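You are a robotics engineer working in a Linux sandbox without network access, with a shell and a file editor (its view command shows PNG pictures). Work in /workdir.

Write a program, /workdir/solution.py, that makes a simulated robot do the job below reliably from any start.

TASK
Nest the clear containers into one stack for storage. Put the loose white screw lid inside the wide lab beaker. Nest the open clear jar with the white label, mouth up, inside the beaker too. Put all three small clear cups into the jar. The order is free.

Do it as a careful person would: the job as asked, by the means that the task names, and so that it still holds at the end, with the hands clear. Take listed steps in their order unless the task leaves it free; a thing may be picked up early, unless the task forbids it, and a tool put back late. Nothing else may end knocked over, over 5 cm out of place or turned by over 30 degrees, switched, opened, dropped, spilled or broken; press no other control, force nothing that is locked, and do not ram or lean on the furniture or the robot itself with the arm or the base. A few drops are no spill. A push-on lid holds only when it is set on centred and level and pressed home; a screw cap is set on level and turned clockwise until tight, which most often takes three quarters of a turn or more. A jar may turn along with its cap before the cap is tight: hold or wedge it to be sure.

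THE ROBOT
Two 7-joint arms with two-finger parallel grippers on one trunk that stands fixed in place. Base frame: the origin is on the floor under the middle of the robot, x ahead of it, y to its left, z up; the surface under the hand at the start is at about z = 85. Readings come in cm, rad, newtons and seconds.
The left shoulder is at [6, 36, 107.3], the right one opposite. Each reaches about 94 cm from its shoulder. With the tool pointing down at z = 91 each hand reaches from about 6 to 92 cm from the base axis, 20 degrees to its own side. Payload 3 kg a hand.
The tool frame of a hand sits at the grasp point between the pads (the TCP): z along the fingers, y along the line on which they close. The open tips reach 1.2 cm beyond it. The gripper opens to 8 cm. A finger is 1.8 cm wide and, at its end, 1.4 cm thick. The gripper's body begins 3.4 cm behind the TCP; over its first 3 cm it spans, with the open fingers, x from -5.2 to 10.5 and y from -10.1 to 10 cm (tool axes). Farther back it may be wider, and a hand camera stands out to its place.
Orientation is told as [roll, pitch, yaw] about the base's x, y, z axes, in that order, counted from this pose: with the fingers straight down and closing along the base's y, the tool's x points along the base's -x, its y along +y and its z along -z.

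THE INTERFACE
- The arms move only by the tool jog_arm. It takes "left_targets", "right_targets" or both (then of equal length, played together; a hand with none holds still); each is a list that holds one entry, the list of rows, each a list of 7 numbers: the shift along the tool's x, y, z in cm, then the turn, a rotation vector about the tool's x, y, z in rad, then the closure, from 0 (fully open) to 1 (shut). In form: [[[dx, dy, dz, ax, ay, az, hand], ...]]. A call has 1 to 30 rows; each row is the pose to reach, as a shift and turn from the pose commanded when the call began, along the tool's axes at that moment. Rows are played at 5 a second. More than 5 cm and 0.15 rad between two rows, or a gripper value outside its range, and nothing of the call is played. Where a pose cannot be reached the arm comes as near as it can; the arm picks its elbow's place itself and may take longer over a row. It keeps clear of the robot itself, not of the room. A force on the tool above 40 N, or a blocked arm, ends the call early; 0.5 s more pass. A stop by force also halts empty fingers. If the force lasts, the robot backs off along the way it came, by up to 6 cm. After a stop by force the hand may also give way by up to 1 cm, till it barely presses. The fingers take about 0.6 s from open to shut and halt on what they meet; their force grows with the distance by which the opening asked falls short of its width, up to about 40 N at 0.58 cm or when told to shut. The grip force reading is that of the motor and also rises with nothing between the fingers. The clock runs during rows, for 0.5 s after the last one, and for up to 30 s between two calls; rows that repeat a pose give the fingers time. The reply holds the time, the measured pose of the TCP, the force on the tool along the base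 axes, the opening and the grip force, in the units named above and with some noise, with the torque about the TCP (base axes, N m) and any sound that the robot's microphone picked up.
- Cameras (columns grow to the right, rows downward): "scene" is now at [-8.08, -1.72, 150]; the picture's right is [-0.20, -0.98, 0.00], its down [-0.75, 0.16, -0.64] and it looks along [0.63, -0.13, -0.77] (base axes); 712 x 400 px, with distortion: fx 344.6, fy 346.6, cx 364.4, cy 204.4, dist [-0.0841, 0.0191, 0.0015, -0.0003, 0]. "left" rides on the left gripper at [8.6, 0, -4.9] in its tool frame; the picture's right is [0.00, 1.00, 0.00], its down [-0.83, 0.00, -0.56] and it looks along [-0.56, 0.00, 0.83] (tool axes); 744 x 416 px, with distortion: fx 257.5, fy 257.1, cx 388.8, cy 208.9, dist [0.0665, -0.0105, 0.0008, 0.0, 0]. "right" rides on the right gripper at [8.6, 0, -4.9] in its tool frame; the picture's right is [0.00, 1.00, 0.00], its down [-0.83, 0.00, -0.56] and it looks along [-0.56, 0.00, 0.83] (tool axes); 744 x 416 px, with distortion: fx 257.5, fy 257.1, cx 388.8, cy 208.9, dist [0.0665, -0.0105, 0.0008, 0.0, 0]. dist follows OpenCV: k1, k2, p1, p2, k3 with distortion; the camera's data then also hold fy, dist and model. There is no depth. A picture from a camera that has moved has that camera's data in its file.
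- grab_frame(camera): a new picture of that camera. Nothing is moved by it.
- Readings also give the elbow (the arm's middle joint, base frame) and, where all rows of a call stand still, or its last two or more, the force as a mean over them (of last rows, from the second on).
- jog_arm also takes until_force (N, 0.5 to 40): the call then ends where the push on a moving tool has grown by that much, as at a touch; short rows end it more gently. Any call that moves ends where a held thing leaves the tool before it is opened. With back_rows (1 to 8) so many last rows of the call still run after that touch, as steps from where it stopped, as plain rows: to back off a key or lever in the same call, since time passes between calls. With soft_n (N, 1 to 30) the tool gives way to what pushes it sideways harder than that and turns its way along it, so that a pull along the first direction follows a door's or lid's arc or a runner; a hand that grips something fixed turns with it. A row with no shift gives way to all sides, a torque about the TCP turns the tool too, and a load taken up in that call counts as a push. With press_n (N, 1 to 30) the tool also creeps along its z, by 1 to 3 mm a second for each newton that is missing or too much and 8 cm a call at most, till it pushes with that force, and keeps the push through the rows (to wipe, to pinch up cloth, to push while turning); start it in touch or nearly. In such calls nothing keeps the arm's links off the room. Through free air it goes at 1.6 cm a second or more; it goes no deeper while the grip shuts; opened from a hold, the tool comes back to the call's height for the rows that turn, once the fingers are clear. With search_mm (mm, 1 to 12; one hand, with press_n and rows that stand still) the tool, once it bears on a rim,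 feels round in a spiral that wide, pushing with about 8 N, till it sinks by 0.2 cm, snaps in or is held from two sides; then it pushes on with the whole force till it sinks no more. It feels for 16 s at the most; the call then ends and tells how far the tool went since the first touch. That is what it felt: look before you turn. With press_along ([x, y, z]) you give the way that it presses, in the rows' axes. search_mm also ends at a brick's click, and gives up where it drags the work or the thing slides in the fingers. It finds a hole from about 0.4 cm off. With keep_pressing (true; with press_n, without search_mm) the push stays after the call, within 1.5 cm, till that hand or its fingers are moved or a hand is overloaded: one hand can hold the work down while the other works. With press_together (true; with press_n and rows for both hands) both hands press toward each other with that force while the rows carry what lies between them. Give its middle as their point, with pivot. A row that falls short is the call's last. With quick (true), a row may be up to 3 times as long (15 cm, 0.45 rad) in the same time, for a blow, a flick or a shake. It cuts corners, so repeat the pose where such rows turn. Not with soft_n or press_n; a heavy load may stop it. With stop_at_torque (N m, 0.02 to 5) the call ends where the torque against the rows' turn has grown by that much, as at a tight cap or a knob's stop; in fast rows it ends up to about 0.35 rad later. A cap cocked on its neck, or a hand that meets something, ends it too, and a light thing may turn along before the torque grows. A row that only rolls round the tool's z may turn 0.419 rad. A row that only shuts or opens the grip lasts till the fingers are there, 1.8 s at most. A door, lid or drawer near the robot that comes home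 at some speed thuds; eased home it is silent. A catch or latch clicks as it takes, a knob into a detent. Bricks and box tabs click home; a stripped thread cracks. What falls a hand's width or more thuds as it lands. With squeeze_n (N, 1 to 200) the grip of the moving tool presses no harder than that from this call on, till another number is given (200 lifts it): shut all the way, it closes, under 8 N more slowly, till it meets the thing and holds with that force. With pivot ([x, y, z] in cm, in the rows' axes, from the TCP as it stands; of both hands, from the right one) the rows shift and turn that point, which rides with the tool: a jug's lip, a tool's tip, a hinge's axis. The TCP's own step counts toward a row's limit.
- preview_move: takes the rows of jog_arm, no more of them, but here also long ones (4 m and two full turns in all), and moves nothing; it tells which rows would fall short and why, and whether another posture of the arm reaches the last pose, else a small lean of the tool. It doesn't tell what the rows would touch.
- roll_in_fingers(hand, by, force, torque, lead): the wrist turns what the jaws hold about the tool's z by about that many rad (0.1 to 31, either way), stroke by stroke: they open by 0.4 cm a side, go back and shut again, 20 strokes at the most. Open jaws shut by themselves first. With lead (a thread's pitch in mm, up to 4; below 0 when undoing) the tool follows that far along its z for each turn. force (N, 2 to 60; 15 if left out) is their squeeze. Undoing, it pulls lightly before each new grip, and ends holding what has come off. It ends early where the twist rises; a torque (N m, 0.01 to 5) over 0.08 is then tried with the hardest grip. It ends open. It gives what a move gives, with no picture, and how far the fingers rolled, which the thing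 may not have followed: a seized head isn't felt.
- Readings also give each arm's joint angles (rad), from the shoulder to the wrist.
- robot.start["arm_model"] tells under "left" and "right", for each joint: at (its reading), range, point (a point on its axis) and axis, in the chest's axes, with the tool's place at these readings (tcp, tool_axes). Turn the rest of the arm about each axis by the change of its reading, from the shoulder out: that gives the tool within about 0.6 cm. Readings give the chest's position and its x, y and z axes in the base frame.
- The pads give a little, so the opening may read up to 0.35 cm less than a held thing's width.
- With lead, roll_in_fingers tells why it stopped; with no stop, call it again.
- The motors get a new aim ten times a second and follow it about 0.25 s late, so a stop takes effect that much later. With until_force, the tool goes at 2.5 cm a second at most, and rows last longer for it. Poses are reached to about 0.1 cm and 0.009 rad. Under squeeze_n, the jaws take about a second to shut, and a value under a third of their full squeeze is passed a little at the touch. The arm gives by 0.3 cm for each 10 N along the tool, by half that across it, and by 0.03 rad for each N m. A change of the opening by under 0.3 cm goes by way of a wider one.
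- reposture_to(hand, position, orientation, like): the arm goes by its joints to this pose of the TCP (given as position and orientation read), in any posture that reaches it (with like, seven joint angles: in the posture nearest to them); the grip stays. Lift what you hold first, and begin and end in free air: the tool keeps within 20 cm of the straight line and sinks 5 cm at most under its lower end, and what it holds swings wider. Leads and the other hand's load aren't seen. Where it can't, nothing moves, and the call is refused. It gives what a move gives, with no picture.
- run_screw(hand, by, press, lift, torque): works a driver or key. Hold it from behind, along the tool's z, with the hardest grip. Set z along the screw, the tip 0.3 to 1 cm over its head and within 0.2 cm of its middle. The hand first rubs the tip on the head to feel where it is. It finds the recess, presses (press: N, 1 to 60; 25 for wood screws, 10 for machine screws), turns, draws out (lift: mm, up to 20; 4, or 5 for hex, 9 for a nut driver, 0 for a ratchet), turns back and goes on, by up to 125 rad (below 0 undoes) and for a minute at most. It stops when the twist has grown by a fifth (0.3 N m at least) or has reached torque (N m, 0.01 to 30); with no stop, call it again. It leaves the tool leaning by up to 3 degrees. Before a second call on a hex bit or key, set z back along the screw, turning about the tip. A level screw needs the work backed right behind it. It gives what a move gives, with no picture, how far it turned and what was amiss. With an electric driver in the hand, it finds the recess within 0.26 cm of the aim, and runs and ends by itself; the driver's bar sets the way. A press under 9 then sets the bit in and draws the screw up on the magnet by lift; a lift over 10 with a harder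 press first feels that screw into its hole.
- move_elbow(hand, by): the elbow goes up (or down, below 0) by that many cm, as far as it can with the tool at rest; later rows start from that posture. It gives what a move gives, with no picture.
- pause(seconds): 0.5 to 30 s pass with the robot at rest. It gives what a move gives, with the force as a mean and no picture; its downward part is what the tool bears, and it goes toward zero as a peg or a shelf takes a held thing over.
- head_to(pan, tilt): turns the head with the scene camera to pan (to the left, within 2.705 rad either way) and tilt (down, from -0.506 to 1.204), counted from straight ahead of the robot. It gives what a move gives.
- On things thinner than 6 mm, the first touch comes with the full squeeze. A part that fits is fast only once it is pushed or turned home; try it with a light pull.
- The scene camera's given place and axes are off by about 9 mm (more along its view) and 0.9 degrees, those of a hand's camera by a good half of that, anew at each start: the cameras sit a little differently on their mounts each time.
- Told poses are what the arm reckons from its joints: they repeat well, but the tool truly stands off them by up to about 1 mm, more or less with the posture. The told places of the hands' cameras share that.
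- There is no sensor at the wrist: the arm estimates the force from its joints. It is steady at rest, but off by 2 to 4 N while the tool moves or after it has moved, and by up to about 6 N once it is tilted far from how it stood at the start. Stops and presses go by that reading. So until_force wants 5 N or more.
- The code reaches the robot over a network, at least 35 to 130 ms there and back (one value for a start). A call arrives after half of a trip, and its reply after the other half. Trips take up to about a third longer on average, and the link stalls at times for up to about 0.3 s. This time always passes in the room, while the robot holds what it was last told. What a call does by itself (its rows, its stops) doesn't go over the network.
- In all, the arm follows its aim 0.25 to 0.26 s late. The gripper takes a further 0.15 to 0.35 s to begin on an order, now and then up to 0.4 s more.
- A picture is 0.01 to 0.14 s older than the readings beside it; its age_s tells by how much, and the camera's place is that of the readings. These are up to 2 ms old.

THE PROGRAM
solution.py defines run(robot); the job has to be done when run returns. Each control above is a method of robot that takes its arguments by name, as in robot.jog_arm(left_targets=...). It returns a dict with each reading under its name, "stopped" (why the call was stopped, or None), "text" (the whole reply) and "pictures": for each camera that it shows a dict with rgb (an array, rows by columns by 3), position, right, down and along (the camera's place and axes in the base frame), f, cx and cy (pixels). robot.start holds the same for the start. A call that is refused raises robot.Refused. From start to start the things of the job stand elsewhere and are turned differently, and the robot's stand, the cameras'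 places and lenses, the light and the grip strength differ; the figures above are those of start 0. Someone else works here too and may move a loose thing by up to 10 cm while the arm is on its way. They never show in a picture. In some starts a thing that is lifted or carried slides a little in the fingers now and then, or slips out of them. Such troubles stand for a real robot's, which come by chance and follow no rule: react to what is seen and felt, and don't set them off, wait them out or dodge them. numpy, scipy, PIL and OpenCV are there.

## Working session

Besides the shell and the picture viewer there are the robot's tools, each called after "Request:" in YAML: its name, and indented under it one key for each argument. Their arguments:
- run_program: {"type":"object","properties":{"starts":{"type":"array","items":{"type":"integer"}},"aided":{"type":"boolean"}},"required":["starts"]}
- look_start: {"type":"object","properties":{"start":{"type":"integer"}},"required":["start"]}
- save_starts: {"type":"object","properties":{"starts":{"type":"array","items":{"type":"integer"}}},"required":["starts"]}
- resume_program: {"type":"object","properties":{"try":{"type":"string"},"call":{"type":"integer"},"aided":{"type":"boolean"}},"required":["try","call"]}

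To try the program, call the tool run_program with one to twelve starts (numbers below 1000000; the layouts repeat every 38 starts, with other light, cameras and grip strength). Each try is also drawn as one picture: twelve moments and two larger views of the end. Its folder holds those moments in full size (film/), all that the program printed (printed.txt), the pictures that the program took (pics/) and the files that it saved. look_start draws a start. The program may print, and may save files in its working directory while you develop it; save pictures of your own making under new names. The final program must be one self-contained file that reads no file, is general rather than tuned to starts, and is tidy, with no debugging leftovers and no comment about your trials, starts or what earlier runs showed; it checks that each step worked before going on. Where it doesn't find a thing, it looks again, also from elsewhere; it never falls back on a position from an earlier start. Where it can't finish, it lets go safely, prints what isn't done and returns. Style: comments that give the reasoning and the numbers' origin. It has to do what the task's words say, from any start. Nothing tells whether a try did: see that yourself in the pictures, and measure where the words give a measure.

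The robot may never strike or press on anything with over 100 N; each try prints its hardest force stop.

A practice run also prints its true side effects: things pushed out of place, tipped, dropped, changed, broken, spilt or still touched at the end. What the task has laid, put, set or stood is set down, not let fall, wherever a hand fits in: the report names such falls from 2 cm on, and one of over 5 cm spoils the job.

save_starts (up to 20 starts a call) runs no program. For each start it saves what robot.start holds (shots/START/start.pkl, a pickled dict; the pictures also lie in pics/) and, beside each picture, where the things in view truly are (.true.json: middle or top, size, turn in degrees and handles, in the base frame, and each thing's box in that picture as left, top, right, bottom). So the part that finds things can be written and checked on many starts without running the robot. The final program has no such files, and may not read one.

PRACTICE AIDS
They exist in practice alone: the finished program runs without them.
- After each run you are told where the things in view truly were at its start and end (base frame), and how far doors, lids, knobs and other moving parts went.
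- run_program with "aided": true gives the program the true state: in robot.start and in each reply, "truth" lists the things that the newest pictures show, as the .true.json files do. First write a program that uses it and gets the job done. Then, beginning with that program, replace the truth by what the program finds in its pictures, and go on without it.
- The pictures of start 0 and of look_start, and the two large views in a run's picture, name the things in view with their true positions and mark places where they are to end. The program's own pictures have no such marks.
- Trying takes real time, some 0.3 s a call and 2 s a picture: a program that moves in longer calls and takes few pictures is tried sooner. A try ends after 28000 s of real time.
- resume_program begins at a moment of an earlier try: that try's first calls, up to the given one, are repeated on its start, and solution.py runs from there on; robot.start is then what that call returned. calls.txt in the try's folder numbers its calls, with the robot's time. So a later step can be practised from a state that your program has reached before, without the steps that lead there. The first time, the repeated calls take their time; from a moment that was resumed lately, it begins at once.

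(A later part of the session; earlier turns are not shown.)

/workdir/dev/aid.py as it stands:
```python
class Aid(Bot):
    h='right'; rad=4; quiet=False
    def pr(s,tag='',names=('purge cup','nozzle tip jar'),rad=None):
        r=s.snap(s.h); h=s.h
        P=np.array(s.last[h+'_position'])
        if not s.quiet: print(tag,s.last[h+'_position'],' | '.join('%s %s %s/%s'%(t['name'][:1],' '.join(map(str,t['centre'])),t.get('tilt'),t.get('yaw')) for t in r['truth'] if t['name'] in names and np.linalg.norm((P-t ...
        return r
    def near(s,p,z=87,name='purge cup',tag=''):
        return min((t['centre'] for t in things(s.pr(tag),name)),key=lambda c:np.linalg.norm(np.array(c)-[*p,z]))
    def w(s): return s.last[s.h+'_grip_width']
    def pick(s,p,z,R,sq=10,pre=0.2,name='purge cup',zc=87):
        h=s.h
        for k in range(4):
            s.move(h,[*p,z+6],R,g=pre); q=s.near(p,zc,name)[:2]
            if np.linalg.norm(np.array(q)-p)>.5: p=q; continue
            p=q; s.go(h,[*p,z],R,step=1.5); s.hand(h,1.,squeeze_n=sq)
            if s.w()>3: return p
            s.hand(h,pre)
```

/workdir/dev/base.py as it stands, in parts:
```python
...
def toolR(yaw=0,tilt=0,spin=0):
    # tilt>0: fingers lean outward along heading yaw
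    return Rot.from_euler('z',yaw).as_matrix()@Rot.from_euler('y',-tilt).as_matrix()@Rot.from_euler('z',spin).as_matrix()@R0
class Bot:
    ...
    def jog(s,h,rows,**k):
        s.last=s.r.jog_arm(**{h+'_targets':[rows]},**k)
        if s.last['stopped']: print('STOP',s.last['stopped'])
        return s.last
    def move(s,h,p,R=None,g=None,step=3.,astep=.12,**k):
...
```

Request:
run_program:
  starts: [38,76,114]
  aided: true

```text
start 38: the program crashed; ended at 68 s after 46 calls; force stops 0; side effects: none; picture: runs/026_start38/film.png
truly, at the start (base frame, cm): lid middle [66.0, -8.0, 85.7], turned -90.0 degrees; lab beaker middle [64.4, 3.4, 89.7], turned 13.0 degrees; nozzle tip jar middle [63.0, 15.6, 89.4], turned -175.0 degrees; purge cup middle [70.9, 13.1, 87.0], turned -77.0 degrees; purge cup middle [72.5, -24.1, 87.0], turned 103.0 degrees; purge cup middle [72.9, -13.2, 87.0], turned 37.0 degrees; nozzle tip middle [79.0, 23.0, 86.5], turned -90.0 degrees; nozzle tip middle [79.0, 19.5, 86.5], turned -90.0 degrees
truly, at the end (base frame, cm): lid middle [66.0, -8.0, 85.7], turned -90.0 degrees; lab beaker middle [64.4, 3.4, 89.7], turned 13.0 degrees; nozzle tip jar middle [63.0, 15.6, 89.4], turned -175.0 degrees; purge cup middle [63.0, 15.7, 92.0], turned -87.0 degrees; purge cup middle [72.5, -24.1, 87.0], turned 103.0 degrees; purge cup middle [74.1, -6.1, 86.7], turned -180.0 degrees; nozzle tip middle [79.0, 12.5, 86.5], turned -90.0 degrees; alcohol bottle middle [91.0, -12.0, 91.4], turned -90.0 degrees; lid middle [91.0, -12.0, 97.3], turned -90.0 degrees; nozzle tip middle [79.0, 16.0, 86.5], turned -90.0 degrees; sponge middle [81.0, -26.0, 86.6]; nozzle tip middle [79.0, 19.5, 86.5], turned -90.0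 degrees; nozzle tip middle [79.0, 23.0, 86.5], turned -90.0 degrees; label printer middle [101.3, 5.5, 90.5], turned -90.0 degrees; printer power switch middle [102.5, 9.5, 97.0], turned to 90.0 degrees (shut 0.0, open 90.0); degreaser spray bottle middle [97.0, -32.0, 96.2], turned 110.0 degrees
truly, parts that move: degreaser spray bottle trigger turns from 0 (shut) to 20 (open) degrees: -0 at the start, -0 to -0 on the way, -0 at the end; lab balance tare button slides from 0 (shut) to 2 (open) mm: -0 at the start, -0 to -0 on the way, -0 at the end; white print button slides from 0 (shut) to 4 (open) mm: -0 at the start, -0 to -0 on the way, -0 at the end; lab balance side door slides from 0 (shut) to 108 (open) mm: 0 at the start, 0 to 0 on the way, 0 at the end; printer power switch turns from 0 (shut) to 90 (open) degrees: 90 at the start, 90 to 90 on the way, 90 at the end
put [62.98, 15.67, 103.98] n 63.0 15.6 89.4 0/-175.0 | p 63.0 15.7 92.0 2/-87.0
STOP stopped in row 6 (right hand): the held thing left the tool; the commanded pose is now the measured one
Traceback (most recent call last):
  File "solution.py", line 78, in run
    bring('right',[72.9,-13.2],97.9); bring('right',[72.5,-24.1],100.6)
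    ~~~~~^^^^^^^^^^^^^^^^^^^^^^^^^^^
  File "solution.py", line 70, in bring
    a=b.pick(a,89.7,R,sq=8); b.move(h,[*a,104],R); b.move(h,[*J,104],Rs)
                                      ^^^^^^^^
TypeError: Value after * must be an iterable, not NoneType

start 76: the program ran to its end; ended at 98 s after 81 calls; force stops 0; side effects: none; picture: runs/026_start76/film.png
truly, at the start (base frame, cm): lid middle [66.0, -8.0, 85.7], turned -90.0 degrees; lab beaker middle [64.4, 3.4, 89.7], turned 13.0 degrees; nozzle tip jar middle [63.0, 15.6, 89.4], turned -175.0 degrees; purge cup middle [70.9, 13.1, 87.0], turned -77.0 degrees; purge cup middle [72.5, -24.1, 87.0], turned 103.0 degrees; purge cup middle [72.9, -13.2, 87.0], turned 37.0 degrees; nozzle tip middle [79.0, 23.0, 86.5], turned -90.0 degrees; nozzle tip middle [79.0, 19.5, 86.5], turned -90.0 degrees; sponge middle [81.0, -26.0, 86.6]; nozzle tip middle [79.0, 16.0, 86.5], turned -90.0 degrees; lid middle [91.0, -12.0, 97.3], turned -90.0 degrees; nozzle tip middle [79.0, 12.5, 86.5], turned -90.0 degrees; lab balance tare button middle [89.4, 26.0, 91.1], slid to -0.0 (shut 0.0, open 0.2); pre-inked stamp middle [79.5, 47.0, 88.7], turned -85.0 degrees; degreaser spray bottle trigger middle [98.0, -34.9, 103.0], turned to -0.0 degrees (shut 0.0, open 20.0); lot card middle [72.0, 50.0, 85.0], turned -86.0 degrees
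truly, at the end (base frame, cm): lid middle [66.0, -8.0, 85.7], turned -90.0 degrees; lab beaker middle [64.4, 3.4, 89.7], turned 13.0 degrees; nozzle tip jar middle [63.1, 15.7, 89.4], turned -174.0 degrees; purge cup middle [63.2, 15.4, 91.0], turned -69.0 degrees; purge cup middle [63.0, 16.8, 96.8], turned 91.0 degrees; purge cup middle [63.1, 15.8, 93.5], turned 32.0 degrees; nozzle tip middle [79.0, 16.0, 86.5], turned -90.0 degrees; nozzle tip middle [79.0, 12.5, 86.5], turned -90.0 degrees; nozzle tip middle [79.0, 19.5, 86.5], turned -90.0 degrees; nozzle tip middle [79.0, 23.0, 86.5], turned -90.0 degrees; lab balance tare button middle [89.4, 26.0, 91.1], slid to -0.0 (shut 0.0, open 0.2); pre-inked stamp middle [79.5, 47.0, 88.7], turned -85.0 degrees; lot card middle [72.0, 50.0, 85.0], turned -86.0 degrees; lab balance side door middle [101.3, 21.9, 104.2], slid to 0.0 (shut 0.0, open 10.8); lid middle [91.0, -12.0, 97.3], turned -90.0 degrees; alcohol bottle middle [91.0, -12.0, 91.4], turned -90.0 degrees
truly, parts that move: lab balance tare button slides from 0 (shut) to 2 (open) mm: -0 at the start, -0 to -0 on the way, -0 at the end; degreaser spray bottle trigger turns from 0 (shut) to 20 (open) degrees: -0 at the start, -0 to -0 on the way, -0 at the end; lab balance side door slides from 0 (shut) to 108 (open) mm: 0 at the start, 0 to 0 on the way, 0 at the end; printer power switch turns from 0 (shut) to 90 (open) degrees: 90 at the start, 90 to 90 on the way, 90 at the end
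put [62.95, 15.65, 104.03] n 63.0 15.6 89.4 0/-175.0 | p 63.0 15.5 91.9 2/-70.0
put [62.93, 15.63, 103.94] n 63.0 15.6 89.4 0/-175.0 | p 63.0 15.5 91.9 2/-70.0 | p 63.0 15.6 94.6 2/29.0
put [63.02, 15.58, 103.92] n 63.0 15.6 89.4 0/-175.0 | p 63.0 15.7 91.6 3/-70.0 | p 63.0 15.9 97.6 20/103.0 | p 63.0 15.6 94.2 4/30.0
F 8/0.015 f=0.8 [62.99, 15.62, 99.64] n 63.0 15.6 89.4 0/-175.0 | p 63.0 15.7 91.6 4/-70.0 | p 63.0 16.0 97.6 37/106.0 | p 63.0 15.6 94.2 4/30.0
F 8/0.015 f=5.6 [63.07, 15.62, 98.74] n 63.0 15.8 89.5 3/-175.0 | p 63.0 16.1 91.7 1/-70.0 | p 63.0 16.6 97.7 48/110.0 | p 63.0 16.0 94.3 1/30.0
F 8/0.015 f=4.7 [62.97, 15.68, 97.81] n 63.0 15.7 89.4 1/-175.0 | p 63.0 15.6 91.4 5/-70.0 | p 63.0 16.9 97.3 67/126.0 | p 63.0 15.9 94.0 6/30.0
F 8/0.015 f=7.6 [63.0, 15.69, 97.68] n 63.0 15.7 89.4 1/-175.0 | p 63.0 15.6 91.4 6/-70.0 | p 63.1 16.9 97.3 68/126.0 | p 63.0 15.8 94.0 6/30.0
F 12/0.015 f=11.6 [63.0, 15.7, 97.58] n 63.0 15.7 89.4 1/-175.0 | p 63.1 15.5 91.4 6/-70.0 | p 63.1 16.9 97.3 68/125.0 | p 63.0 15.8 94.0 7/31.0
F 16/0.015 f=15.9 [63.07, 15.78, 97.47] n 63.1 15.7 89.4 1/-175.0 | p 63.1 15.6 91.4 7/-69.0 | p 63.1 17.1 97.2 69/125.0 | p 63.1 15.9 94.0 8/31.0
F 20/0.015 f=19.3 [63.11, 15.75, 97.38] n 63.1 15.7 89.4 1/-175.0 | p 63.2 15.5 91.4 7/-69.0 | p 63.1 17.0 97.2 69/124.0 | p 63.1 15.9 93.9 8/32.0
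F 24/0.015 f=23.1 [63.14, 15.79, 97.33] n 63.1 15.7 89.4 1/-175.0 | p 63.2 15.5 91.4 8/-69.0 | p 63.2 17.0 97.1 70/126.0 | p 63.2 15.9 93.9 9/32.0
F 24/0.030 f=21.6 [63.14, 15.76, 96.92] n 63.1 15.7 89.4 1/-175.0 | p 63.2 15.5 91.1 9/-69.0 | p 63.2 17.0 96.7 70/126.0 | p 63.2 15.9 93.5 9/32.0
F 24/0.030 f=23.6 [63.17, 15.75, 96.85] n 63.2 15.8 89.4 1/-175.0 | p 63.2 15.5 91.0 9/-69.0 | p 63.2 17.0 96.7 70/125.0 | p 63.2 15.9 93.4 9/32.0
F 24/0.045 f=26.2 [63.09, 15.79, 96.86] n 63.1 15.8 89.4 0/-175.0 | p 63.2 15.5 91.0 9/-69.0 | p 63.1 17.0 96.6 70/124.0 | p 63.2 15.9 93.4 9/32.0
end [63.01, 15.62, 99.13] n 63.1 15.7 89.4 0/-174.0 | p 63.2 15.4 91.0 9/-69.0 | p 63.0 16.8 96.8 35/91.0 | p 63.1 15.8 93.5 9/32.0

start 114: the program ran to its end; ended at 94 s after 77 calls; force stops 0; side effects: none; picture: runs/026_start114/film.png
truly, at the start (base frame, cm): lid middle [66.0, -8.0, 85.7], turned -90.0 degrees; lab beaker middle [64.4, 3.3, 89.7], turned 13.0 degrees; nozzle tip jar middle [63.0, 15.6, 89.4], turned -175.0 degrees; purge cup middle [70.9, 13.1, 87.0], turned -77.0 degrees; purge cup middle [72.5, -24.1, 87.0], turned 103.0 degrees; purge cup middle [72.9, -13.2, 87.0], turned 37.0 degrees
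truly, at the end (base frame, cm): lid middle [66.0, -8.0, 85.7], turned -90.0 degrees; lab beaker middle [64.4, 3.3, 89.7], turned 13.0 degrees; nozzle tip jar middle [63.1, 15.7, 89.4], turned -175.0 degrees; purge cup middle [63.2, 15.8, 91.2], turned -91.0 degrees; purge cup middle [63.0, 15.6, 96.5], turned 95.0 degrees; purge cup middle [63.1, 15.7, 93.9], turned 45.0 degrees; nozzle tip middle [79.0, 16.0, 86.5], turned -90.0 degrees; nozzle tip middle [79.0, 12.5, 86.5], turned -90.0 degrees; nozzle tip middle [79.0, 19.5, 86.5], turned -90.0 degrees; nozzle tip middle [79.0, 23.0, 86.5], turned -90.0 degrees; pre-inked stamp middle [79.5, 47.0, 88.7], turned -85.0 degrees; lab balance side door middle [101.3, 21.8, 104.2], slid to 0.0 (shut 0.0, open 10.8); lot card middle [72.0, 50.0, 85.0], turned -86.0 degrees; lid middle [91.0, -12.0, 97.3], turned -90.0 degrees; alcohol bottle middle [91.0, -12.0, 91.4], turned -90.0 degrees; balance pan middle [101.5, 32.0, 94.3], turned -90.0 degrees
truly, parts that move: degreaser spray bottle trigger turns from 0 (shut) to 20 (open) degrees: -0 at the start, -0 to -0 on the way, -0 at the end; lab balance tare button slides from 0 (shut) to 2 (open) mm: -0 at the start, -0 to -0 on the way, -0 at the end; white print button slides from 0 (shut) to 4 (open) mm: -0 at the start, -0 to -0 on the way, -0 at the end; lab balance side door slides from 0 (shut) to 108 (open) mm: 0 at the start, 0 to 0 on the way, 0 at the end; printer power switch turns from 0 (shut) to 90 (open) degrees: 90 at the start, 90 to 90 on the way, 90 at the end
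put [63.02, 15.66, 103.96] n 63.0 15.6 89.4 0/-175.0 | p 63.0 15.6 91.9 1/-92.0
put [63.05, 15.57, 103.99] n 63.0 15.6 89.4 0/-175.0 | p 63.0 15.6 92.0 1/-92.0 | p 63.0 15.6 94.7 1/44.0
put [63.02, 15.57, 103.99] n 63.0 15.6 89.4 0/-175.0 | p 63.0 15.6 92.0 0/-92.0 | p 63.0 15.6 97.4 0/95.0 | p 63.0 15.6 94.7 1/44.0
F 8/0.015 f=6.2 [63.02, 15.58, 100.09] n 63.0 15.6 89.4 0/-175.0 | p 63.1 15.6 91.5 1/-92.0 | p 63.0 15.6 96.9 1/95.0 | p 63.0 15.6 94.2 1/44.0
F 8/0.015 f=7.8 [63.07, 15.61, 99.88] n 63.0 15.6 89.4 0/-175.0 | p 63.0 15.6 91.3 1/-92.0 | p 63.0 15.6 96.6 0/95.0 | p 63.0 15.6 93.9 0/44.0
F 8/0.015 f=7.9 [63.04, 15.63, 99.88] n 63.0 15.6 89.4 0/-175.0 | p 63.0 15.7 91.3 1/-92.0 | p 63.0 15.6 96.6 0/95.0 | p 63.0 15.6 93.9 0/44.0
F 12/0.015 f=10.5 [63.04, 15.64, 99.85] n 63.0 15.6 89.4 0/-175.0 | p 63.1 15.7 91.3 1/-92.0 | p 63.0 15.6 96.6 0/95.0 | p 63.0 15.7 93.9 0/44.0
F 16/0.015 f=15.9 [63.05, 15.66, 99.77] n 63.0 15.6 89.4 1/-175.0 | p 63.1 15.7 91.2 1/-92.0 | p 63.1 15.7 96.5 0/95.0 | p 63.1 15.7 93.9 0/44.0
F 20/0.015 f=19.9 [63.04, 15.67, 99.78] n 63.1 15.7 89.4 0/-175.0 | p 63.1 15.7 91.2 1/-92.0 | p 63.1 15.7 96.6 1/96.0 | p 63.1 15.7 93.9 1/45.0
F 24/0.015 f=24.7 [63.03, 15.69, 99.77] n 63.1 15.7 89.4 0/-175.0 | p 63.2 15.7 91.2 1/-92.0 | p 63.1 15.7 96.6 1/95.0 | p 63.1 15.7 93.9 1/45.0
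F 24/0.030 f=24.7 [63.07, 15.69, 99.77] n 63.1 15.7 89.4 1/-175.0 | p 63.2 15.8 91.2 1/-92.0 | p 63.1 15.7 96.6 1/95.0 | p 63.1 15.7 93.9 1/45.0
F 24/0.045 f=23.7 [63.09, 15.71, 99.66] n 63.1 15.7 89.4 1/-175.0 | p 63.2 15.8 91.2 2/-91.0 | p 63.1 15.7 96.4 1/95.0 | p 63.2 15.8 93.9 1/45.0
end [63.03, 15.62, 101.92] n 63.1 15.7 89.4 0/-175.0 | p 63.2 15.8 91.2 3/-91.0 | p 63.0 15.6 96.5 2/95.0 | p 63.1 15.7 93.9 2/45.0
```

```bash
cd /workdir && cat > dev/e23.py <<'EOF'
def run(robot):
    b=Aid(robot); h='right'; b.grip[h]=0.
    b.last=robot.pause(seconds=.5); b.move(h,[65,-10,105],toolR())
    def t(rows,tag,**k):
        r=b.jog(h,rows,**k); print(tag,r[h+'_position'],r[h+'_orientation'])
    for k in range(4):
        t([[0,0,1.5,0,0,0,0]],'dn'); t([[0,0,-1.5,0,0,0,0]],'up')
    t([[0,0,0,0,0,0,0]]*3,'still')
    for k in range(5): t([[0,0,.2,0,0,0,0]],'dn.2')
    for k in range(5): t([[0,.03,0,0,0,0,0]],'y.03')
    for k in range(3): t([[0,0,.1*i,0,0,0,0] for i in range(1,11)],'slow1')
    t([[0,0,0,0,0,0,0]]*5,'press',press_n=4); print(b.last['text'][:400])
    t([[0,0,0,0,0,0,0]]*2,'still')
EOF
cat dev/base.py dev/aid.py dev/e23.py > solution.py
```

```text
(no output)
```

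Request:
resume_program:
  try: "015_start0"
  call: 2

```text
start 0: the program ran to its end; ended at 31 s after 26 calls; force stops 0; side effects: none; picture: runs/027_start0/film.png
truly, at the start (base frame, cm): lid middle [66.0, -8.0, 85.7], turned -90.0 degrees; lab beaker middle [64.4, 3.3, 89.7], turned 13.0 degrees; nozzle tip jar middle [63.0, 15.6, 89.4], turned -175.0 degrees; purge cup middle [70.9, 13.1, 87.0], turned -77.0 degrees; purge cup middle [72.5, -24.1, 87.0], turned 103.0 degrees; purge cup middle [72.9, -13.2, 87.0], turned 37.0 degrees; lid middle [91.0, -12.0, 97.3], turned -90.0 degrees; sponge middle [81.0, -26.0, 86.6]; nozzle tip middle [79.0, 23.0, 86.5], turned -90.0 degrees; nozzle tip middle [79.0, 19.5, 86.5], turned -90.0 degrees; lab balance tare button middle [89.4, 26.0, 91.1], slid to -0.0 (shut 0.0, open 0.2); alcohol bottle middle [91.0, -12.0, 91.4], turned -90.0 degrees; pre-inked stamp middle [79.5, 47.0, 88.7], turned -85.0 degrees; nozzle tip middle [79.0, 16.0, 86.5], turned -90.0 degrees; lot card middle [72.0, 50.0, 85.0], turned -86.0 degrees; nozzle tip middle [79.0, 12.5, 86.5], turned -90.0 degrees
truly, at the end (base frame, cm): lid middle [66.0, -8.0, 85.7], turned -90.0 degrees; lab beaker middle [64.4, 3.3, 89.7], turned 13.0 degrees; nozzle tip jar middle [63.0, 15.6, 89.4], turned -175.0 degrees; purge cup middle [70.9, 13.1, 87.0], turned -77.0 degrees; purge cup middle [72.5, -24.1, 87.0], turned 103.0 degrees; purge cup middle [72.9, -13.2, 87.0], turned 37.0 degrees; lid middle [91.0, -12.0, 97.3], turned -90.0 degrees; sponge middle [81.0, -26.0, 86.6]; alcohol bottle middle [91.0, -12.0, 91.4], turned -90.0 degrees; nozzle tip middle [79.0, 12.5, 86.5], turned -90.0 degrees; nozzle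 tip middle [79.0, 16.0, 86.5], turned -90.0 degrees; nozzle tip middle [79.0, 19.5, 86.5], turned -90.0 degrees; white print button middle [99.0, 3.5, 96.6], slid to -0.0 (shut 0.0, open 0.4); nozzle tip middle [79.0, 23.0, 86.5], turned -90.0 degrees; degreaser spray bottle middle [97.0, -32.0, 96.2], turned 110.0 degrees; label printer middle [101.3, 5.5, 90.5], turned -90.0 degrees
truly, parts that move: lab balance tare button slides from 0 (shut) to 2 (open) mm: -0 at the start, -0 to -0 on the way, -0 at the end; degreaser spray bottle trigger turns from 0 (shut) to 20 (open) degrees: -0 at the start, -0 to -0 on the way, -0 at the end; white print button slides from 0 (shut) to 4 (open) mm: -0 at the start, -0 to -0 on the way, -0 at the end
dn [64.99, -9.97, 103.49] [0.002, 0.0, 0.0]
up [65.0, -10.0, 104.89] [0.0, 0.002, 0.0]
dn [64.97, -9.99, 103.48] [-0.002, -0.005, -0.002]
up [64.97, -10.01, 104.87] [-0.002, -0.005, 0.0]
dn [64.96, -9.98, 103.48] [-0.002, -0.005, 0.0]
up [64.98, -9.99, 104.86] [-0.002, -0.005, 0.0]
dn [64.95, -9.98, 103.52] [-0.002, -0.005, 0.0]
up [64.99, -9.99, 104.91] [-0.002, -0.005, 0.0]
still [64.99, -9.98, 104.93] [-0.002, -0.005, 0.0]
dn.2 [64.99, -10.01, 104.71] [-0.002, -0.005, 0.0]
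dn.2 [64.99, -10.0, 104.59] [-0.002, -0.005, 0.0]
dn.2 [64.99, -9.99, 104.4] [-0.002, -0.005, 0.0]
dn.2 [64.99, -9.99, 104.18] [-0.002, -0.005, 0.0]
dn.2 [65.0, -9.99, 103.98] [-0.002, -0.005, 0.0]
y.03 [65.0, -9.99, 103.98] [-0.002, -0.005, 0.0]
y.03 [65.0, -9.99, 103.98] [-0.002, -0.005, 0.0]
y.03 [65.0, -9.99, 103.98] [-0.002, -0.005, 0.0]
y.03 [65.0, -9.89, 103.99] [-0.002, -0.005, 0.0]
y.03 [65.01, -9.89, 103.99] [-0.002, -0.005, 0.0]
slow1 [65.01, -9.88, 102.91] [-0.002, -0.005, 0.0]
slow1 [64.99, -9.85, 101.93] [-0.002, -0.005, 0.0]
slow1 [65.04, -9.84, 100.99] [-0.002, -0.005, 0.0]
press [65.01, -9.84, 100.51] [-0.002, -0.005, 0.0]
clock: 30.3
left_position: [49.97, 40.04, 121.98]
left_orientation: [0.0, 0.0, 0.002]
left_wrist_force: [-0.1, 1.9, -1.6]
left_mean force: [-0.16, 1.73, -2.18]
left_moment: [-0.18, -0.2, -0.02]
left_grip_width: 8.0
left_gripper_force: 0.0
left_joint angles: [0.023, -0.374, -0.094, 2.079, -0.035, 1.435, -0.059]
left_elbow: [2.11, 36.9, 139.69]
right_position: [65.01, -9.84, 100.51]
right_orientatio
still [65.01, -9.84, 100.52] [-0.002, -0.005, 0.0]
```

```bash
cd /workdir && cat > dev/base2.py <<'EOF'
import numpy as np, pickle, time
from scipy.spatial.transform import Rotation as Rot
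R0=np.diag([-1.,1,-1])
def ori2R(o): return Rot.from_euler('xyz',o).as_matrix()@R0
def toolR(yaw=0,tilt=0,spin=0):
    return Rot.from_euler('z',yaw).as_matrix()@Rot.from_euler('y',-tilt).as_matrix()@Rot.from_euler('z',spin).as_matrix()@R0
class Bot:
    h='right'; rad=4; quiet=False
    def __init__(s,robot,grip=None):
        s.r=robot; s.last=robot.pause(seconds=.5); s.grip=grip or {'left':0.,'right':0.}; s.log=[]
        s.cmd={h:s.pose(h) for h in('left','right')}
    def pose(s,h=None):
        h=h or s.h; return np.array(s.last[h+'_position']),ori2R(s.last[h+'_orientation'])
    def z(s): return s.pose()[0][2]
    def jog(s,rows,**k):
        h=s.h; s.last=s.r.jog_arm(**{h+'_targets':[rows]},**k)
        p,R=s.cmd[h]; s.cmd[h]=(p+R@rows[-1][:3],R@Rot.from_rotvec(rows[-1][3:6]).as_matrix())
        if s.last['stopped']: print('STOP',s.last['stopped'][:90]); s.cmd[h]=s.pose()
        elif 'press_n' in k:
            p,R=s.cmd[h]; m=s.pose()[0]; f=np.array(s.last[h+'_wrist_force'])
            s.cmd[h]=(p+R[:,2]*((m-p)@R[:,2]-.03*f@R[:,2]),R)
        return s.last
    def move(s,p,R=None,g=None,step=3.5,astep=.12,**k):
        h=s.h; p0,Rc=s.cmd[h]
        if R is None: R=Rc
        if g is not None: s.grip[h]=g
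        d=Rc.T@(np.array(p,float)-p0); rv=Rot.from_matrix(Rc.T@R).as_rotvec()
        n=int(min(30,max(1,np.ceil(np.linalg.norm(d)/step),np.ceil(np.linalg.norm(rv)/astep))))
        return s.jog([[*map(float,d*i/n),*map(float,rv*i/n),float(s.grip[h])] for i in range(1,n+1)],**k)
    def go(s,p,R=None,tol=.045,**k):
        s.move(p,R,**k)
        for i in range(4):
            e=np.array(p)-s.pose()[0]
            if np.abs(e[:2]).max()<tol and abs(e[2])<.12: break
            s.move(s.cmd[s.h][0]+e*.8)
    def down(s,z,**k):
        return s.move(s.cmd[s.h][0]+[0,0,z-s.z()],**k)
    def hand(s,g,n=3,**k):
        s.grip[s.h]=g
        return s.jog([[0,0,0,0,0,0,float(g)]]*n,**k)
    def snap(s,c=None,tag=''):
        c=c or s.h; r=s.r.grab_frame(camera=c); s.last={**s.last,**r}
        s.log.append((tag,c,s.last)); return r
    def save(s): pickle.dump(s.log,open('log.pkl','wb'))
    def w(s): return s.last[s.h+'_grip_width']
    def f(s): return s.last[s.h+'_wrist_force']
    def pr(s,tag=''):
        r=s.snap(); P=s.pose()[0]
        T=sorted((t for t in r['truth'] if t['name'] in('purge cup','nozzle tip jar') and np.linalg.norm((P-t['centre'])[:2])<s.rad),key=lambda t:(t['name'],t['centre'][2]))
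        if not T: return
        o=np.array(T[0]['centre'])*[1,1,0]
        print(tag,'z%.2f'%P[2],' | '.join('%s%+.0f%+.0f %.1f %s/%.0f'%(t['name'][0],*((t['centre']-o)[:2]*10),t['centre'][2],t.get('tilt'),t.get('yaw')) for t in T))
    def find(s,p,z=87,name='purge cup'):
        T=[t for t in s.snap()['truth'] if t['name']==name]
        return min(T,key=lambda t:np.linalg.norm(np.array(t['centre'])-[*p,z]))
    def near(s,*a): return np.array(s.find(*a)['centre'][:2])
    def pick(s,p,z,R,sq=10,pre=0.2,name='purge cup',zc=87):
        for k in range(5):
            s.move([*p,z+6],R,g=pre); t=s.find(p,zc,name); q=np.array(t['centre'][:2])
            if t['tilt']>20: raise SystemExit('lying')
            if np.linalg.norm(q-p)>.5: p=q; continue
            p=q; s.go([*p,z+1.5],R); s.down(z); s.hand(1.,squeeze_n=sq)
            if s.w()>3: return p
            s.hand(pre)
EOF
cat > dev/e24.py <<'EOF'
def run(robot):
    b=Bot(robot); R=toolR()
    rng=np.random.default_rng(int(robot.start['pictures']['scene']['rgb'].sum()))
    J=np.array([63,15.6])
    def bring(h,a,z,sq):
        nonlocal J
        b.h=h; Rs=toolR(spin=rng.uniform(-.3,.3))
        b.move([*a,104],R,step=4.5)
        for k in range(4):
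            a=b.pick(a,89.65,R,sq=sq); b.move([*a,91],R,step=.3)
            if b.w()<3: continue
            b.move([*a,100],R,step=1.5)
            if b.w()<3: continue
            b.move([*J,100.5],Rs)
            if b.w()<3: continue
            J=b.near(J,89.4,'nozzle tip jar'); b.go([*J,z],Rs)
            if b.w()>3: break
        J=b.near(J,89.4,'nozzle tip jar'); b.go([*J,z],Rs)
    def wob(amp,N=8):
        rows=[]
        for i in range(1,N+1):
            a=i*np.pi/3; m=amp*min(1,(N-i))
            rows.append([0,0,0,float(m*np.cos(a)),float(m*np.sin(a)),0,1.])
        return rows
    def push(zend):
        F=12; amp=.015; zl=1e9
        for k in range(14):
            z=b.z()
            if zl-z<.12:
                if F<20: F+=4
                else: amp+=.015
                if amp>.065: break
            zl=z
            r=b.jog(wob(amp),press_n=F,pivot=[0,0,float(z-93.5)]); b.pr('F %s/%.3f f=%s'%(F,amp,b.f()[2],))
            if b.z()<zend: break
        b.down(b.z()+.3); b.hand(.35); b.down(101); b.pr('end')
    b.move([60,-25,117],R)
    bring('left',[70.9,13.1],99,8); b.down(95.15,step=.5); b.hand(.35); b.down(101); b.pr('put'); b.move([52,40,118],R,step=4.5)
    bring('right',[72.9,-13.2],99.2,20); b.down(97.8,step=.3); b.pr('in'); push(95.25)
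    bring('right',[72.5,-24.1],99.2,20); b.down(97.8,step=.3); b.pr('in'); push(95.25)
EOF
cat dev/base2.py dev/e24.py > solution.py
```

```text
(no output)
```

Request:
run_program:
  starts: [38,76,114,152]
  aided: true

```text
start 38: the program ran to its end; ended at 110 s after 95 calls; force stops 0; side effects: tip jar tipped; tip jar on the floor; picture: runs/028_start38/film.png
truly, at the start (base frame, cm): lid middle [66.0, -8.0, 85.7], turned -90.0 degrees; lab beaker middle [64.4, 3.4, 89.7], turned 13.0 degrees; nozzle tip jar middle [63.0, 15.6, 89.4], turned -175.0 degrees; purge cup middle [70.9, 13.1, 87.0], turned -77.0 degrees; purge cup middle [72.5, -24.1, 87.0], turned 103.0 degrees; purge cup middle [72.9, -13.2, 87.0], turned 37.0 degrees; nozzle tip middle [79.0, 23.0, 86.5], turned -90.0 degrees; nozzle tip middle [79.0, 19.5, 86.5], turned -90.0 degrees
truly, at the end (base frame, cm): lid middle [66.0, -8.0, 85.7], turned -90.0 degrees; lab beaker middle [64.4, 3.4, 89.7], turned 13.0 degrees; nozzle tip jar middle [17.7, 20.5, 4.4], turned 133.0 degrees; purge cup middle [31.5, 29.2, 1.7], turned 165.0 degrees; purge cup middle [61.7, 22.7, 86.7], turned 169.0 degrees; purge cup middle [41.4, 45.2, 1.7], turned 50.0 degrees; nozzle tip middle [79.0, 16.0, 86.5], turned -90.0 degrees; nozzle tip middle [79.0, 19.5, 86.5], turned -90.0 degrees; nozzle tip middle [79.0, 12.5, 86.5], turned -90.0 degrees; nozzle tip middle [79.0, 23.0, 86.5], turned -90.0 degrees; lab balance tare button middle [89.4, 26.0, 91.1], slid to -0.0 (shut 0.0, open 0.2); pre-inked stamp middle [79.5, 47.0, 88.7], turned -85.0 degrees; lot card middle [72.0, 50.0, 85.0], turned -86.0 degrees; alcohol bottle middle [91.0, -12.0, 91.4], turned -90.0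 degrees; label printer middle [101.3, 5.5, 90.5], turned -90.0 degrees; lab balance middle [98.8, 32.0, 100.5], turned -90.0 degrees
truly, parts that move: degreaser spray bottle trigger turns from 0 (shut) to 20 (open) degrees: -0 at the start, -0 to -0 on the way, -0 at the end; lab balance tare button slides from 0 (shut) to 2 (open) mm: -0 at the start, -0 to -0 on the way, -0 at the end; white print button slides from 0 (shut) to 4 (open) mm: -0 at the start, -0 to -0 on the way, -0 at the end; lab balance side door slides from 0 (shut) to 108 (open) mm: 0 at the start, 0 to 0 on the way, 0 at the end; printer power switch turns from 0 (shut) to 90 (open) degrees: 90 at the start, 90 to 90 on the way, 90 at the end
put z101.03 n+0+0 89.4 0/-175 | p+0+1 92.0 2/-87
in z97.79 n+0+0 89.4 0/-175 | p+0+1 92.0 2/-87 | p+0+0 95.1 0/44
F 12/0.015 f=10.5 z97.03 n+0+0 89.4 0/-175 | p+0+1 92.0 1/-87 | p+0+1 94.4 1/43
F 12/0.015 f=12.2 z96.98 n+0+0 89.4 0/-177 | p+0+1 92.0 1/-89 | p+0+1 94.4 1/43
F 16/0.015 f=17.1 z96.90 n+0+0 89.4 0/-177 | p+0+0 92.0 1/-89 | p+0+0 94.3 1/43
F 20/0.015 f=16.1 z96.64 n+0+0 89.4 0/-178 | p+0+0 92.0 1/-90 | p+0+0 94.3 1/43
F 20/0.015 f=19.2 z96.26 n+0+0 89.4 0/-179 | p+0+1 92.0 2/-91 | p+1+0 94.3 2/43
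F 20/0.015 f=17.4 z95.78 n+0+0 89.4 0/-180 | p+0+1 92.0 1/-92 | p+1+1 94.3 1/42
F 20/0.015 f=19.8 z95.75 n+0+0 89.4 0/-180 | p+0+1 92.0 1/-92 | p+1+1 94.3 1/42
F 20/0.030 f=19.2 z95.17 n+0+0 89.4 0/180 | p+0+1 92.0 1/-92 | p+0+0 94.3 1/42
end z99.92 n+0+0 89.4 0/180 | p-1+1 92.0 1/-92 | p+0+0 94.3 1/43
in z99.06 n+0+0 89.8 34/-178 | p-3+15 92.0 33/-94 | p-6+29 94.1 33/42 | p+0-3 96.4 3/110
F 12/0.015 f=11.0 z98.79 n+0+0 89.8 36/-177 | p-4+16 91.9 35/-94 | p-7+31 94.1 35/42 | p+0-4 96.5 10/112
F 12/0.015 f=10.4 z98.64 n+0+0 89.8 37/-176 | p-4+16 91.9 36/-94 | p+0-5 96.4 12/112
F 12/0.015 f=10.0 z98.46 n+0+0 89.8 39/-176 | p-4+17 91.9 38/-95 | p+0-5 96.3 14/112
F 12/0.015 f=0.1 z95.50 p+0+0 93.3 14/112
F 12/0.015 f=0.6 z91.61 p+0+0 89.5 14/112

start 76: the program ran to its end; ended at 114 s after 103 calls; force stops 0; side effects: tip jar tipped; picture: runs/028_start76/film.png
truly, at the start (base frame, cm): lid middle [66.0, -8.0, 85.7], turned -90.0 degrees; lab beaker middle [64.4, 3.4, 89.7], turned 13.0 degrees; nozzle tip jar middle [63.0, 15.6, 89.4], turned -175.0 degrees; purge cup middle [70.9, 13.1, 87.0], turned -77.0 degrees; purge cup middle [72.5, -24.1, 87.0], turned 103.0 degrees; purge cup middle [72.9, -13.2, 87.0], turned 37.0 degrees; nozzle tip middle [79.0, 23.0, 86.5], turned -90.0 degrees; nozzle tip middle [79.0, 19.5, 86.5], turned -90.0 degrees; sponge middle [81.0, -26.0, 86.6]; nozzle tip middle [79.0, 16.0, 86.5], turned -90.0 degrees; lid middle [91.0, -12.0, 97.3], turned -90.0 degrees; nozzle tip middle [79.0, 12.5, 86.5], turned -90.0 degrees; lab balance tare button middle [89.4, 26.0, 91.1], slid to -0.0 (shut 0.0, open 0.2); pre-inked stamp middle [79.5, 47.0, 88.7], turned -85.0 degrees; degreaser spray bottle trigger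 middle [98.0, -34.9, 103.0], turned to -0.0 degrees (shut 0.0, open 20.0); lot card middle [72.0, 50.0, 85.0], turned -86.0 degrees
truly, at the end (base frame, cm): lid middle [66.0, -8.0, 85.7], turned -90.0 degrees; lab beaker middle [64.4, 3.4, 89.7], turned 13.0 degrees; nozzle tip jar middle [29.2, 28.3, 2.7], turned -22.0 degrees; purge cup middle [30.2, 30.8, 2.4], turned -24.0 degrees; purge cup middle [55.1, 13.6, 1.7], turned 28.0 degrees; purge cup middle [38.2, 30.2, 1.7], turned -131.0 degrees; nozzle tip middle [79.0, 19.5, 86.5], turned -90.0 degrees; nozzle tip middle [79.0, 16.0, 86.5], turned -90.0 degrees; nozzle tip middle [79.0, 23.0, 86.5], turned -90.0 degrees; nozzle tip middle [79.0, 12.5, 86.5], turned -90.0 degrees; lab balance tare button middle [89.4, 26.0, 91.1], slid to -0.0 (shut 0.0, open 0.2); pre-inked stamp middle [79.5, 47.0, 88.7], turned -85.0 degrees; lot card middle [72.0, 50.0, 85.0], turned -86.0 degrees; printer power switch middle [102.5, 9.5, 97.0], turned to 90.0 degrees (shut 0.0, open 90.0); alcohol bottle middle [91.0, -12.0, 91.4], turned -90.0 degrees; label printer middle [101.3, 5.5, 90.5], turned -90.0 degrees
truly, parts that move: lab balance tare button slides from 0 (shut) to 2 (open) mm: -0 at the start, -0 to -0 on the way, -0 at the end; degreaser spray bottle trigger turns from 0 (shut) to 20 (open) degrees: -0 at the start, -0 to -0 on the way, -0 at the end; lab balance side door slides from 0 (shut) to 108 (open) mm: 0 at the start, 0 to 0 on the way, 0 at the end; printer power switch turns from 0 (shut) to 90 (open) degrees: 90 at the start, 90 to 90 on the way, 90 at the end
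put z100.90 n+0+0 89.4 0/-175 | p+0+0 91.9 1/-73
in z97.78 n+0+0 89.4 0/-175 | p+0+0 91.9 1/-73 | p+1+0 95.2 0/23
F 12/0.015 f=7.2 z96.97 n+0+0 89.4 1/-175 | p+0+0 91.9 1/-73 | p+0+0 94.3 0/24
F 12/0.015 f=12.0 z96.84 n+0+0 89.4 0/-175 | p+0+0 91.9 0/-74 | p+0+0 94.3 0/24
F 12/0.015 f=13.7 z96.85 n+0+0 89.4 0/-176 | p+0+0 91.9 0/-74 | p+0+0 94.3 0/24
F 16/0.015 f=17.8 z96.83 n+0+0 89.4 0/-176 | p+0-1 91.9 0/-74 | p+0+0 94.3 0/25
F 20/0.015 f=19.8 z96.84 n+0+0 89.4 0/-176 | p+1+0 91.9 0/-74 | p+1+0 94.3 0/25
F 20/0.030 f=18.0 z96.46 n+0+0 89.4 0/-175 | p+0+0 92.0 1/-73 | p+0+0 94.3 1/26
F 20/0.030 f=20.8 z96.24 n+0+0 89.4 0/-175 | p+1+0 92.0 0/-73 | p+0+0 94.3 1/26
F 20/0.030 f=17.5 z95.93 n+0+0 89.4 0/-175 | p+0+0 92.0 1/-73 | p+0+0 94.3 1/26
F 20/0.030 f=19.7 z95.69 n+0+0 89.4 0/-175 | p+0+0 92.0 0/-73 | p+0+0 94.3 0/26
F 20/0.030 f=18.2 z95.69 n+0+0 89.4 0/-175 | p+1+0 92.0 0/-73 | p+0+0 94.3 0/26
F 20/0.045 f=20.7 z95.56 n+0+0 89.4 0/-175 | p+0+0 92.0 1/-73 | p+0+0 94.2 1/27
F 20/0.045 f=16.7 z95.15 n+0+0 89.4 0/-176 | p+0-1 92.0 0/-74 | p+0-1 94.2 0/27
end z100.17 n+0+0 89.4 0/-176 | p+0+0 92.0 0/-74 | p+0+0 94.3 0/28
in z98.98 n+0+0 89.8 34/-173 | p-4+14 92.0 33/-73 | p-8+27 94.0 33/28 | p+1-3 96.4 3/101
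F 12/0.015 f=11.9 z98.76 n+0+0 89.8 37/-172 | p-5+16 91.9 36/-73 | p-10+30 93.9 36/29 | p+1-2 96.5 11/103
F 12/0.015 f=13.1 z98.72 n+0+0 89.8 38/-172 | p-5+16 91.9 37/-73 | p-10+30 93.9 37/29 | p+1-3 96.5 12/103
F 16/0.015 f=0.8 z96.26 p+0+0 94.2 14/103
F 16/0.015 f=1.6 z92.96 p+0+0 90.8 14/103

start 114: the program ran to its end; ended at 108 s after 97 calls; force stops 0; side effects: tip jar tipped; picture: runs/028_start114/film.png
truly, at the start (base frame, cm): lid middle [66.0, -8.0, 85.7], turned -90.0 degrees; lab beaker middle [64.4, 3.3, 89.7], turned 13.0 degrees; nozzle tip jar middle [63.0, 15.6, 89.4], turned -175.0 degrees; purge cup middle [70.9, 13.1, 87.0], turned -77.0 degrees; purge cup middle [72.5, -24.1, 87.0], turned 103.0 degrees; purge cup middle [72.9, -13.2, 87.0], turned 37.0 degrees
truly, at the end (base frame, cm): lid middle [66.0, -8.0, 85.7], turned -90.0 degrees; lab beaker middle [64.4, 3.3, 89.7], turned 13.0 degrees; nozzle tip jar middle [45.2, 21.5, 2.7], turned 127.0 degrees; purge cup middle [46.7, 22.6, 3.0], turned 115.0 degrees; purge cup middle [30.0, 59.7, 2.0], turned 104.0 degrees; purge cup middle [68.4, 1.4, 1.7], turned -140.0 degrees; nozzle tip middle [79.0, 16.0, 86.5], turned -90.0 degrees; nozzle tip middle [79.0, 19.5, 86.5], turned -90.0 degrees; nozzle tip middle [79.0, 12.5, 86.5], turned -90.0 degrees; nozzle tip middle [79.0, 23.0, 86.5], turned -90.0 degrees; lab balance tare button middle [89.4, 26.0, 91.1], slid to -0.0 (shut 0.0, open 0.2); pre-inked stamp middle [79.5, 47.0, 88.7], turned -85.0 degrees; lot card middle [72.0, 50.0, 85.0], turned -86.0 degrees; alcohol bottle middle [91.0, -12.0, 91.4], turned -90.0 degrees; label printer middle [101.3, 5.5, 90.5], turned -90.0 degrees; lab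 balance middle [98.8, 32.0, 100.5], turned -90.0 degrees
truly, parts that move: degreaser spray bottle trigger turns from 0 (shut) to 20 (open) degrees: -0 at the start, -0 to -0 on the way, -0 at the end; lab balance tare button slides from 0 (shut) to 2 (open) mm: -0 at the start, -0 to -0 on the way, -0 at the end; white print button slides from 0 (shut) to 4 (open) mm: -0 at the start, -0 to -0 on the way, -0 at the end; lab balance side door slides from 0 (shut) to 108 (open) mm: 0 at the start, 0 to 0 on the way, 0 at the end; printer power switch turns from 0 (shut) to 90 (open) degrees: 90 at the start, 90 to 90 on the way, 90 at the end
put z101.06 n+0+0 89.4 0/-175 | p+1+0 92.0 3/-105
in z97.78 n+0+0 89.4 0/-175 | p+1+0 92.0 3/-105 | p+0+0 95.1 0/44
F 12/0.015 f=10.5 z96.74 n+0+0 89.4 1/-175 | p+0+0 91.7 1/-105 | p+0+0 94.1 0/43
F 12/0.015 f=11.1 z96.63 n+0+0 89.4 0/-175 | p+0+0 91.7 1/-105 | p+0+0 94.0 0/43
F 16/0.015 f=14.2 z96.53 n+0+0 89.4 0/-175 | p+0-1 91.7 2/-105 | p+0+0 93.9 1/43
F 20/0.015 f=20.2 z96.39 n+0+0 89.4 0/-175 | p+1+0 91.6 2/-105 | p+1+0 93.8 0/43
F 20/0.015 f=20.6 z96.39 n+0+0 89.4 0/-175 | p+1+0 91.6 2/-105 | p+1+0 93.8 1/43
F 20/0.030 f=15.1 z95.71 n+0+0 89.4 0/-176 | p+0-1 91.4 2/-106 | p+0-1 93.7 1/42
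F 20/0.030 f=20.1 z95.05 n+0+0 89.4 1/-176 | p+0-1 91.3 2/-106 | p+0-1 93.6 1/42
end z100.01 n+0+0 89.4 0/-176 | p+0-1 91.3 3/-106 | p+0+0 93.6 2/42
in z98.98 n+0+0 89.8 35/-174 | p-3+9 91.6 42/-114 | p-7+25 93.5 42/36 | p+1-3 96.4 4/97
F 12/0.015 f=13.0 z99.19 n+0+0 89.8 33/-174 | p-3+8 91.6 41/-114 | p-7+25 93.6 41/37 | p+1-4 96.6 3/97
F 16/0.015 f=14.5 z99.14 n+0+0 89.8 34/-174 | p-3+8 91.6 42/-114 | p-8+25 93.5 42/36 | p+0-4 96.5 3/97
F 20/0.015 f=19.8 z99.05 n+0+0 89.8 35/-174 | p-3+8 91.6 43/-114 | p-8+26 93.5 43/36 | p+1-4 96.5 4/97
F 20/0.030 f=18.7 z99.03 n+0+0 89.8 36/-173 | p-3+9 91.5 44/-115 | p-8+27 93.5 44/36 | p+1-3 96.5 3/97
F 20/0.045 f=19.0 z99.03 n+0+0 89.8 36/-173 | p-3+9 91.5 44/-115 | p-8+27 93.5 44/36 | p+1-3 96.4 3/97
F 20/0.060 f=20.3 z98.95 n+0+0 89.8 37/-173 | p-3+9 91.5 45/-115 | p-9+27 93.4 46/36 | p+1-4 96.4 4/98

start 152: the program ran to its end; ended at 96 s after 85 calls; force stops 0; side effects: none; picture: runs/028_start152/film.png
truly, at the start (base frame, cm): lid middle [66.0, -8.0, 85.7], turned -90.0 degrees; lab beaker middle [64.4, 3.3, 89.7], turned 13.0 degrees; nozzle tip jar middle [63.0, 15.6, 89.4], turned -175.0 degrees; purge cup middle [70.9, 13.1, 87.0], turned -77.0 degrees; purge cup middle [72.5, -24.1, 87.0], turned 103.0 degrees; purge cup middle [72.9, -13.2, 87.0], turned 37.0 degrees; lid middle [91.0, -12.0, 97.3], turned -90.0 degrees; sponge middle [81.0, -26.0, 86.6]; alcohol bottle middle [91.0, -12.0, 91.4], turned -90.0 degrees; degreaser spray bottle trigger middle [98.0, -34.9, 103.0], turned to -0.0 degrees (shut 0.0, open 20.0); degreaser spray bottle middle [97.0, -32.0, 96.2], turned 110.0 degrees; nozzle tip middle [79.0, 23.0, 86.5], turned -90.0 degrees; nozzle tip middle [79.0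, 19.5, 86.5], turned -90.0 degrees
truly, at the end (base frame, cm): lid middle [66.0, -8.0, 85.7], turned -90.0 degrees; lab beaker middle [64.4, 3.3, 89.7], turned 13.0 degrees; nozzle tip jar middle [63.2, 15.7, 89.4], turned 178.0 degrees; purge cup middle [63.3, 15.7, 87.4], turned -77.0 degrees; purge cup middle [63.2, 15.7, 94.3], turned 125.0 degrees; purge cup middle [63.2, 15.7, 92.0], turned 26.0 degrees; nozzle tip middle [79.0, 16.0, 86.5], turned -90.0 degrees; nozzle tip middle [79.0, 12.5, 86.5], turned -90.0 degrees; nozzle tip middle [79.0, 19.5, 86.5], turned -90.0 degrees; nozzle tip middle [79.0, 23.0, 86.5], turned -90.0 degrees; lab balance tare button middle [89.4, 26.0, 91.1], slid to -0.0 (shut 0.0, open 0.2); pre-inked stamp middle [79.5, 47.0, 88.7], turned -85.0 degrees; lot card middle [72.0, 50.0, 85.0], turned -86.0 degrees; lid middle [91.0, -12.0, 97.3], turned -90.0 degrees; alcohol bottle middle [91.0, -12.0, 91.4], turned -90.0 degrees; label printer middle [101.3, 5.5, 90.5], turned -90.0 degrees
truly, parts that move: degreaser spray bottle trigger turns from 0 (shut) to 20 (open) degrees: -0 at the start, -0 to -0 on the way, -0 at the end; lab balance tare button slides from 0 (shut) to 2 (open) mm: -0 at the start, -0 to -0 on the way, -0 at the end; white print button slides from 0 (shut) to 4 (open) mm: -0 at the start, -0 to -0 on the way, -0 at the end; lab balance side door slides from 0 (shut) to 108 (open) mm: 0 at the start, 0 to 0 on the way, 0 at the end; printer power switch turns from 0 (shut) to 90 (open) degrees: 90 at the start, 90 to 90 on the way, 90 at the end
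put z101.02 n+0+0 89.4 0/-175 | p+2+0 87.4 0/-70
in z97.75 n+0+0 89.4 0/-175 | p+2+0 87.4 0/-70 | p+0+2 95.0 5/31
F 12/0.015 f=0.8 z95.25 n+0+0 89.4 0/-175 | p+2+0 87.4 0/-70 | p+0+1 92.5 5/31
F 12/0.015 f=12.6 z94.99 n+0+0 89.4 0/-175 | p+1+1 87.4 0/-70 | p+0+2 92.3 5/31
end z100.55 n+0+0 89.4 0/-175 | p+1+1 87.4 0/-70 | p+0+2 92.0 4/33
in z97.76 n+0+0 89.4 0/-175 | p+1+1 87.4 0/-70 | p+0+2 92.0 4/33 | p-1+0 95.1 0/128
F 12/0.015 f=11.4 z97.10 n+0+0 89.4 0/-176 | p+2+1 87.4 0/-71 | p+0+2 91.9 3/32 | p+0+1 94.5 1/127
F 12/0.015 f=13.7 z96.99 n+0+0 89.4 0/-177 | p+2+0 87.4 0/-72 | p+1+1 91.9 3/31 | p+0+0 94.4 1/126
F 16/0.015 f=15.6 z96.89 n+0+0 89.4 1/-177 | p+1+0 87.4 1/-73 | p+0+1 91.9 3/30 | p+0+0 94.3 1/126
F 20/0.015 f=20.6 z96.80 n+0+0 89.4 1/-178 | p+1+0 87.4 1/-74 | p+0+1 92.0 2/29 | p+0+1 94.2 1/126
F 20/0.030 f=19.4 z96.68 n+0+0 89.4 1/-180 | p+2+0 87.4 1/-75 | p+1+1 92.0 3/28 | p+1+0 94.2 3/125
F 20/0.045 f=19.2 z96.25 n+0+0 89.4 0/179 | p+1+0 87.4 0/-76 | p+0+1 92.0 2/26 | p+0+0 94.2 2/124
F 20/0.045 f=17.6 z95.73 n+0+0 89.4 0/178 | p+1+0 87.4 0/-77 | p+0+1 92.0 3/26 | p+0+0 94.2 3/123
F 20/0.045 f=18.7 z95.68 n+0+0 89.4 0/178 | p+1+0 87.4 0/-77 | p+0+1 92.0 2/26 | p+0+0 94.2 2/123
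F 20/0.060 f=22.4 z95.66 n+0+0 89.4 1/178 | p+1+0 87.4 1/-77 | p+1+1 92.0 2/26 | p+0+0 94.2 2/124
end z99.85 n+0+0 89.4 0/178 | p+1+0 87.4 0/-77 | p+0+0 92.0 2/26 | p+0+0 94.3 2/125
```

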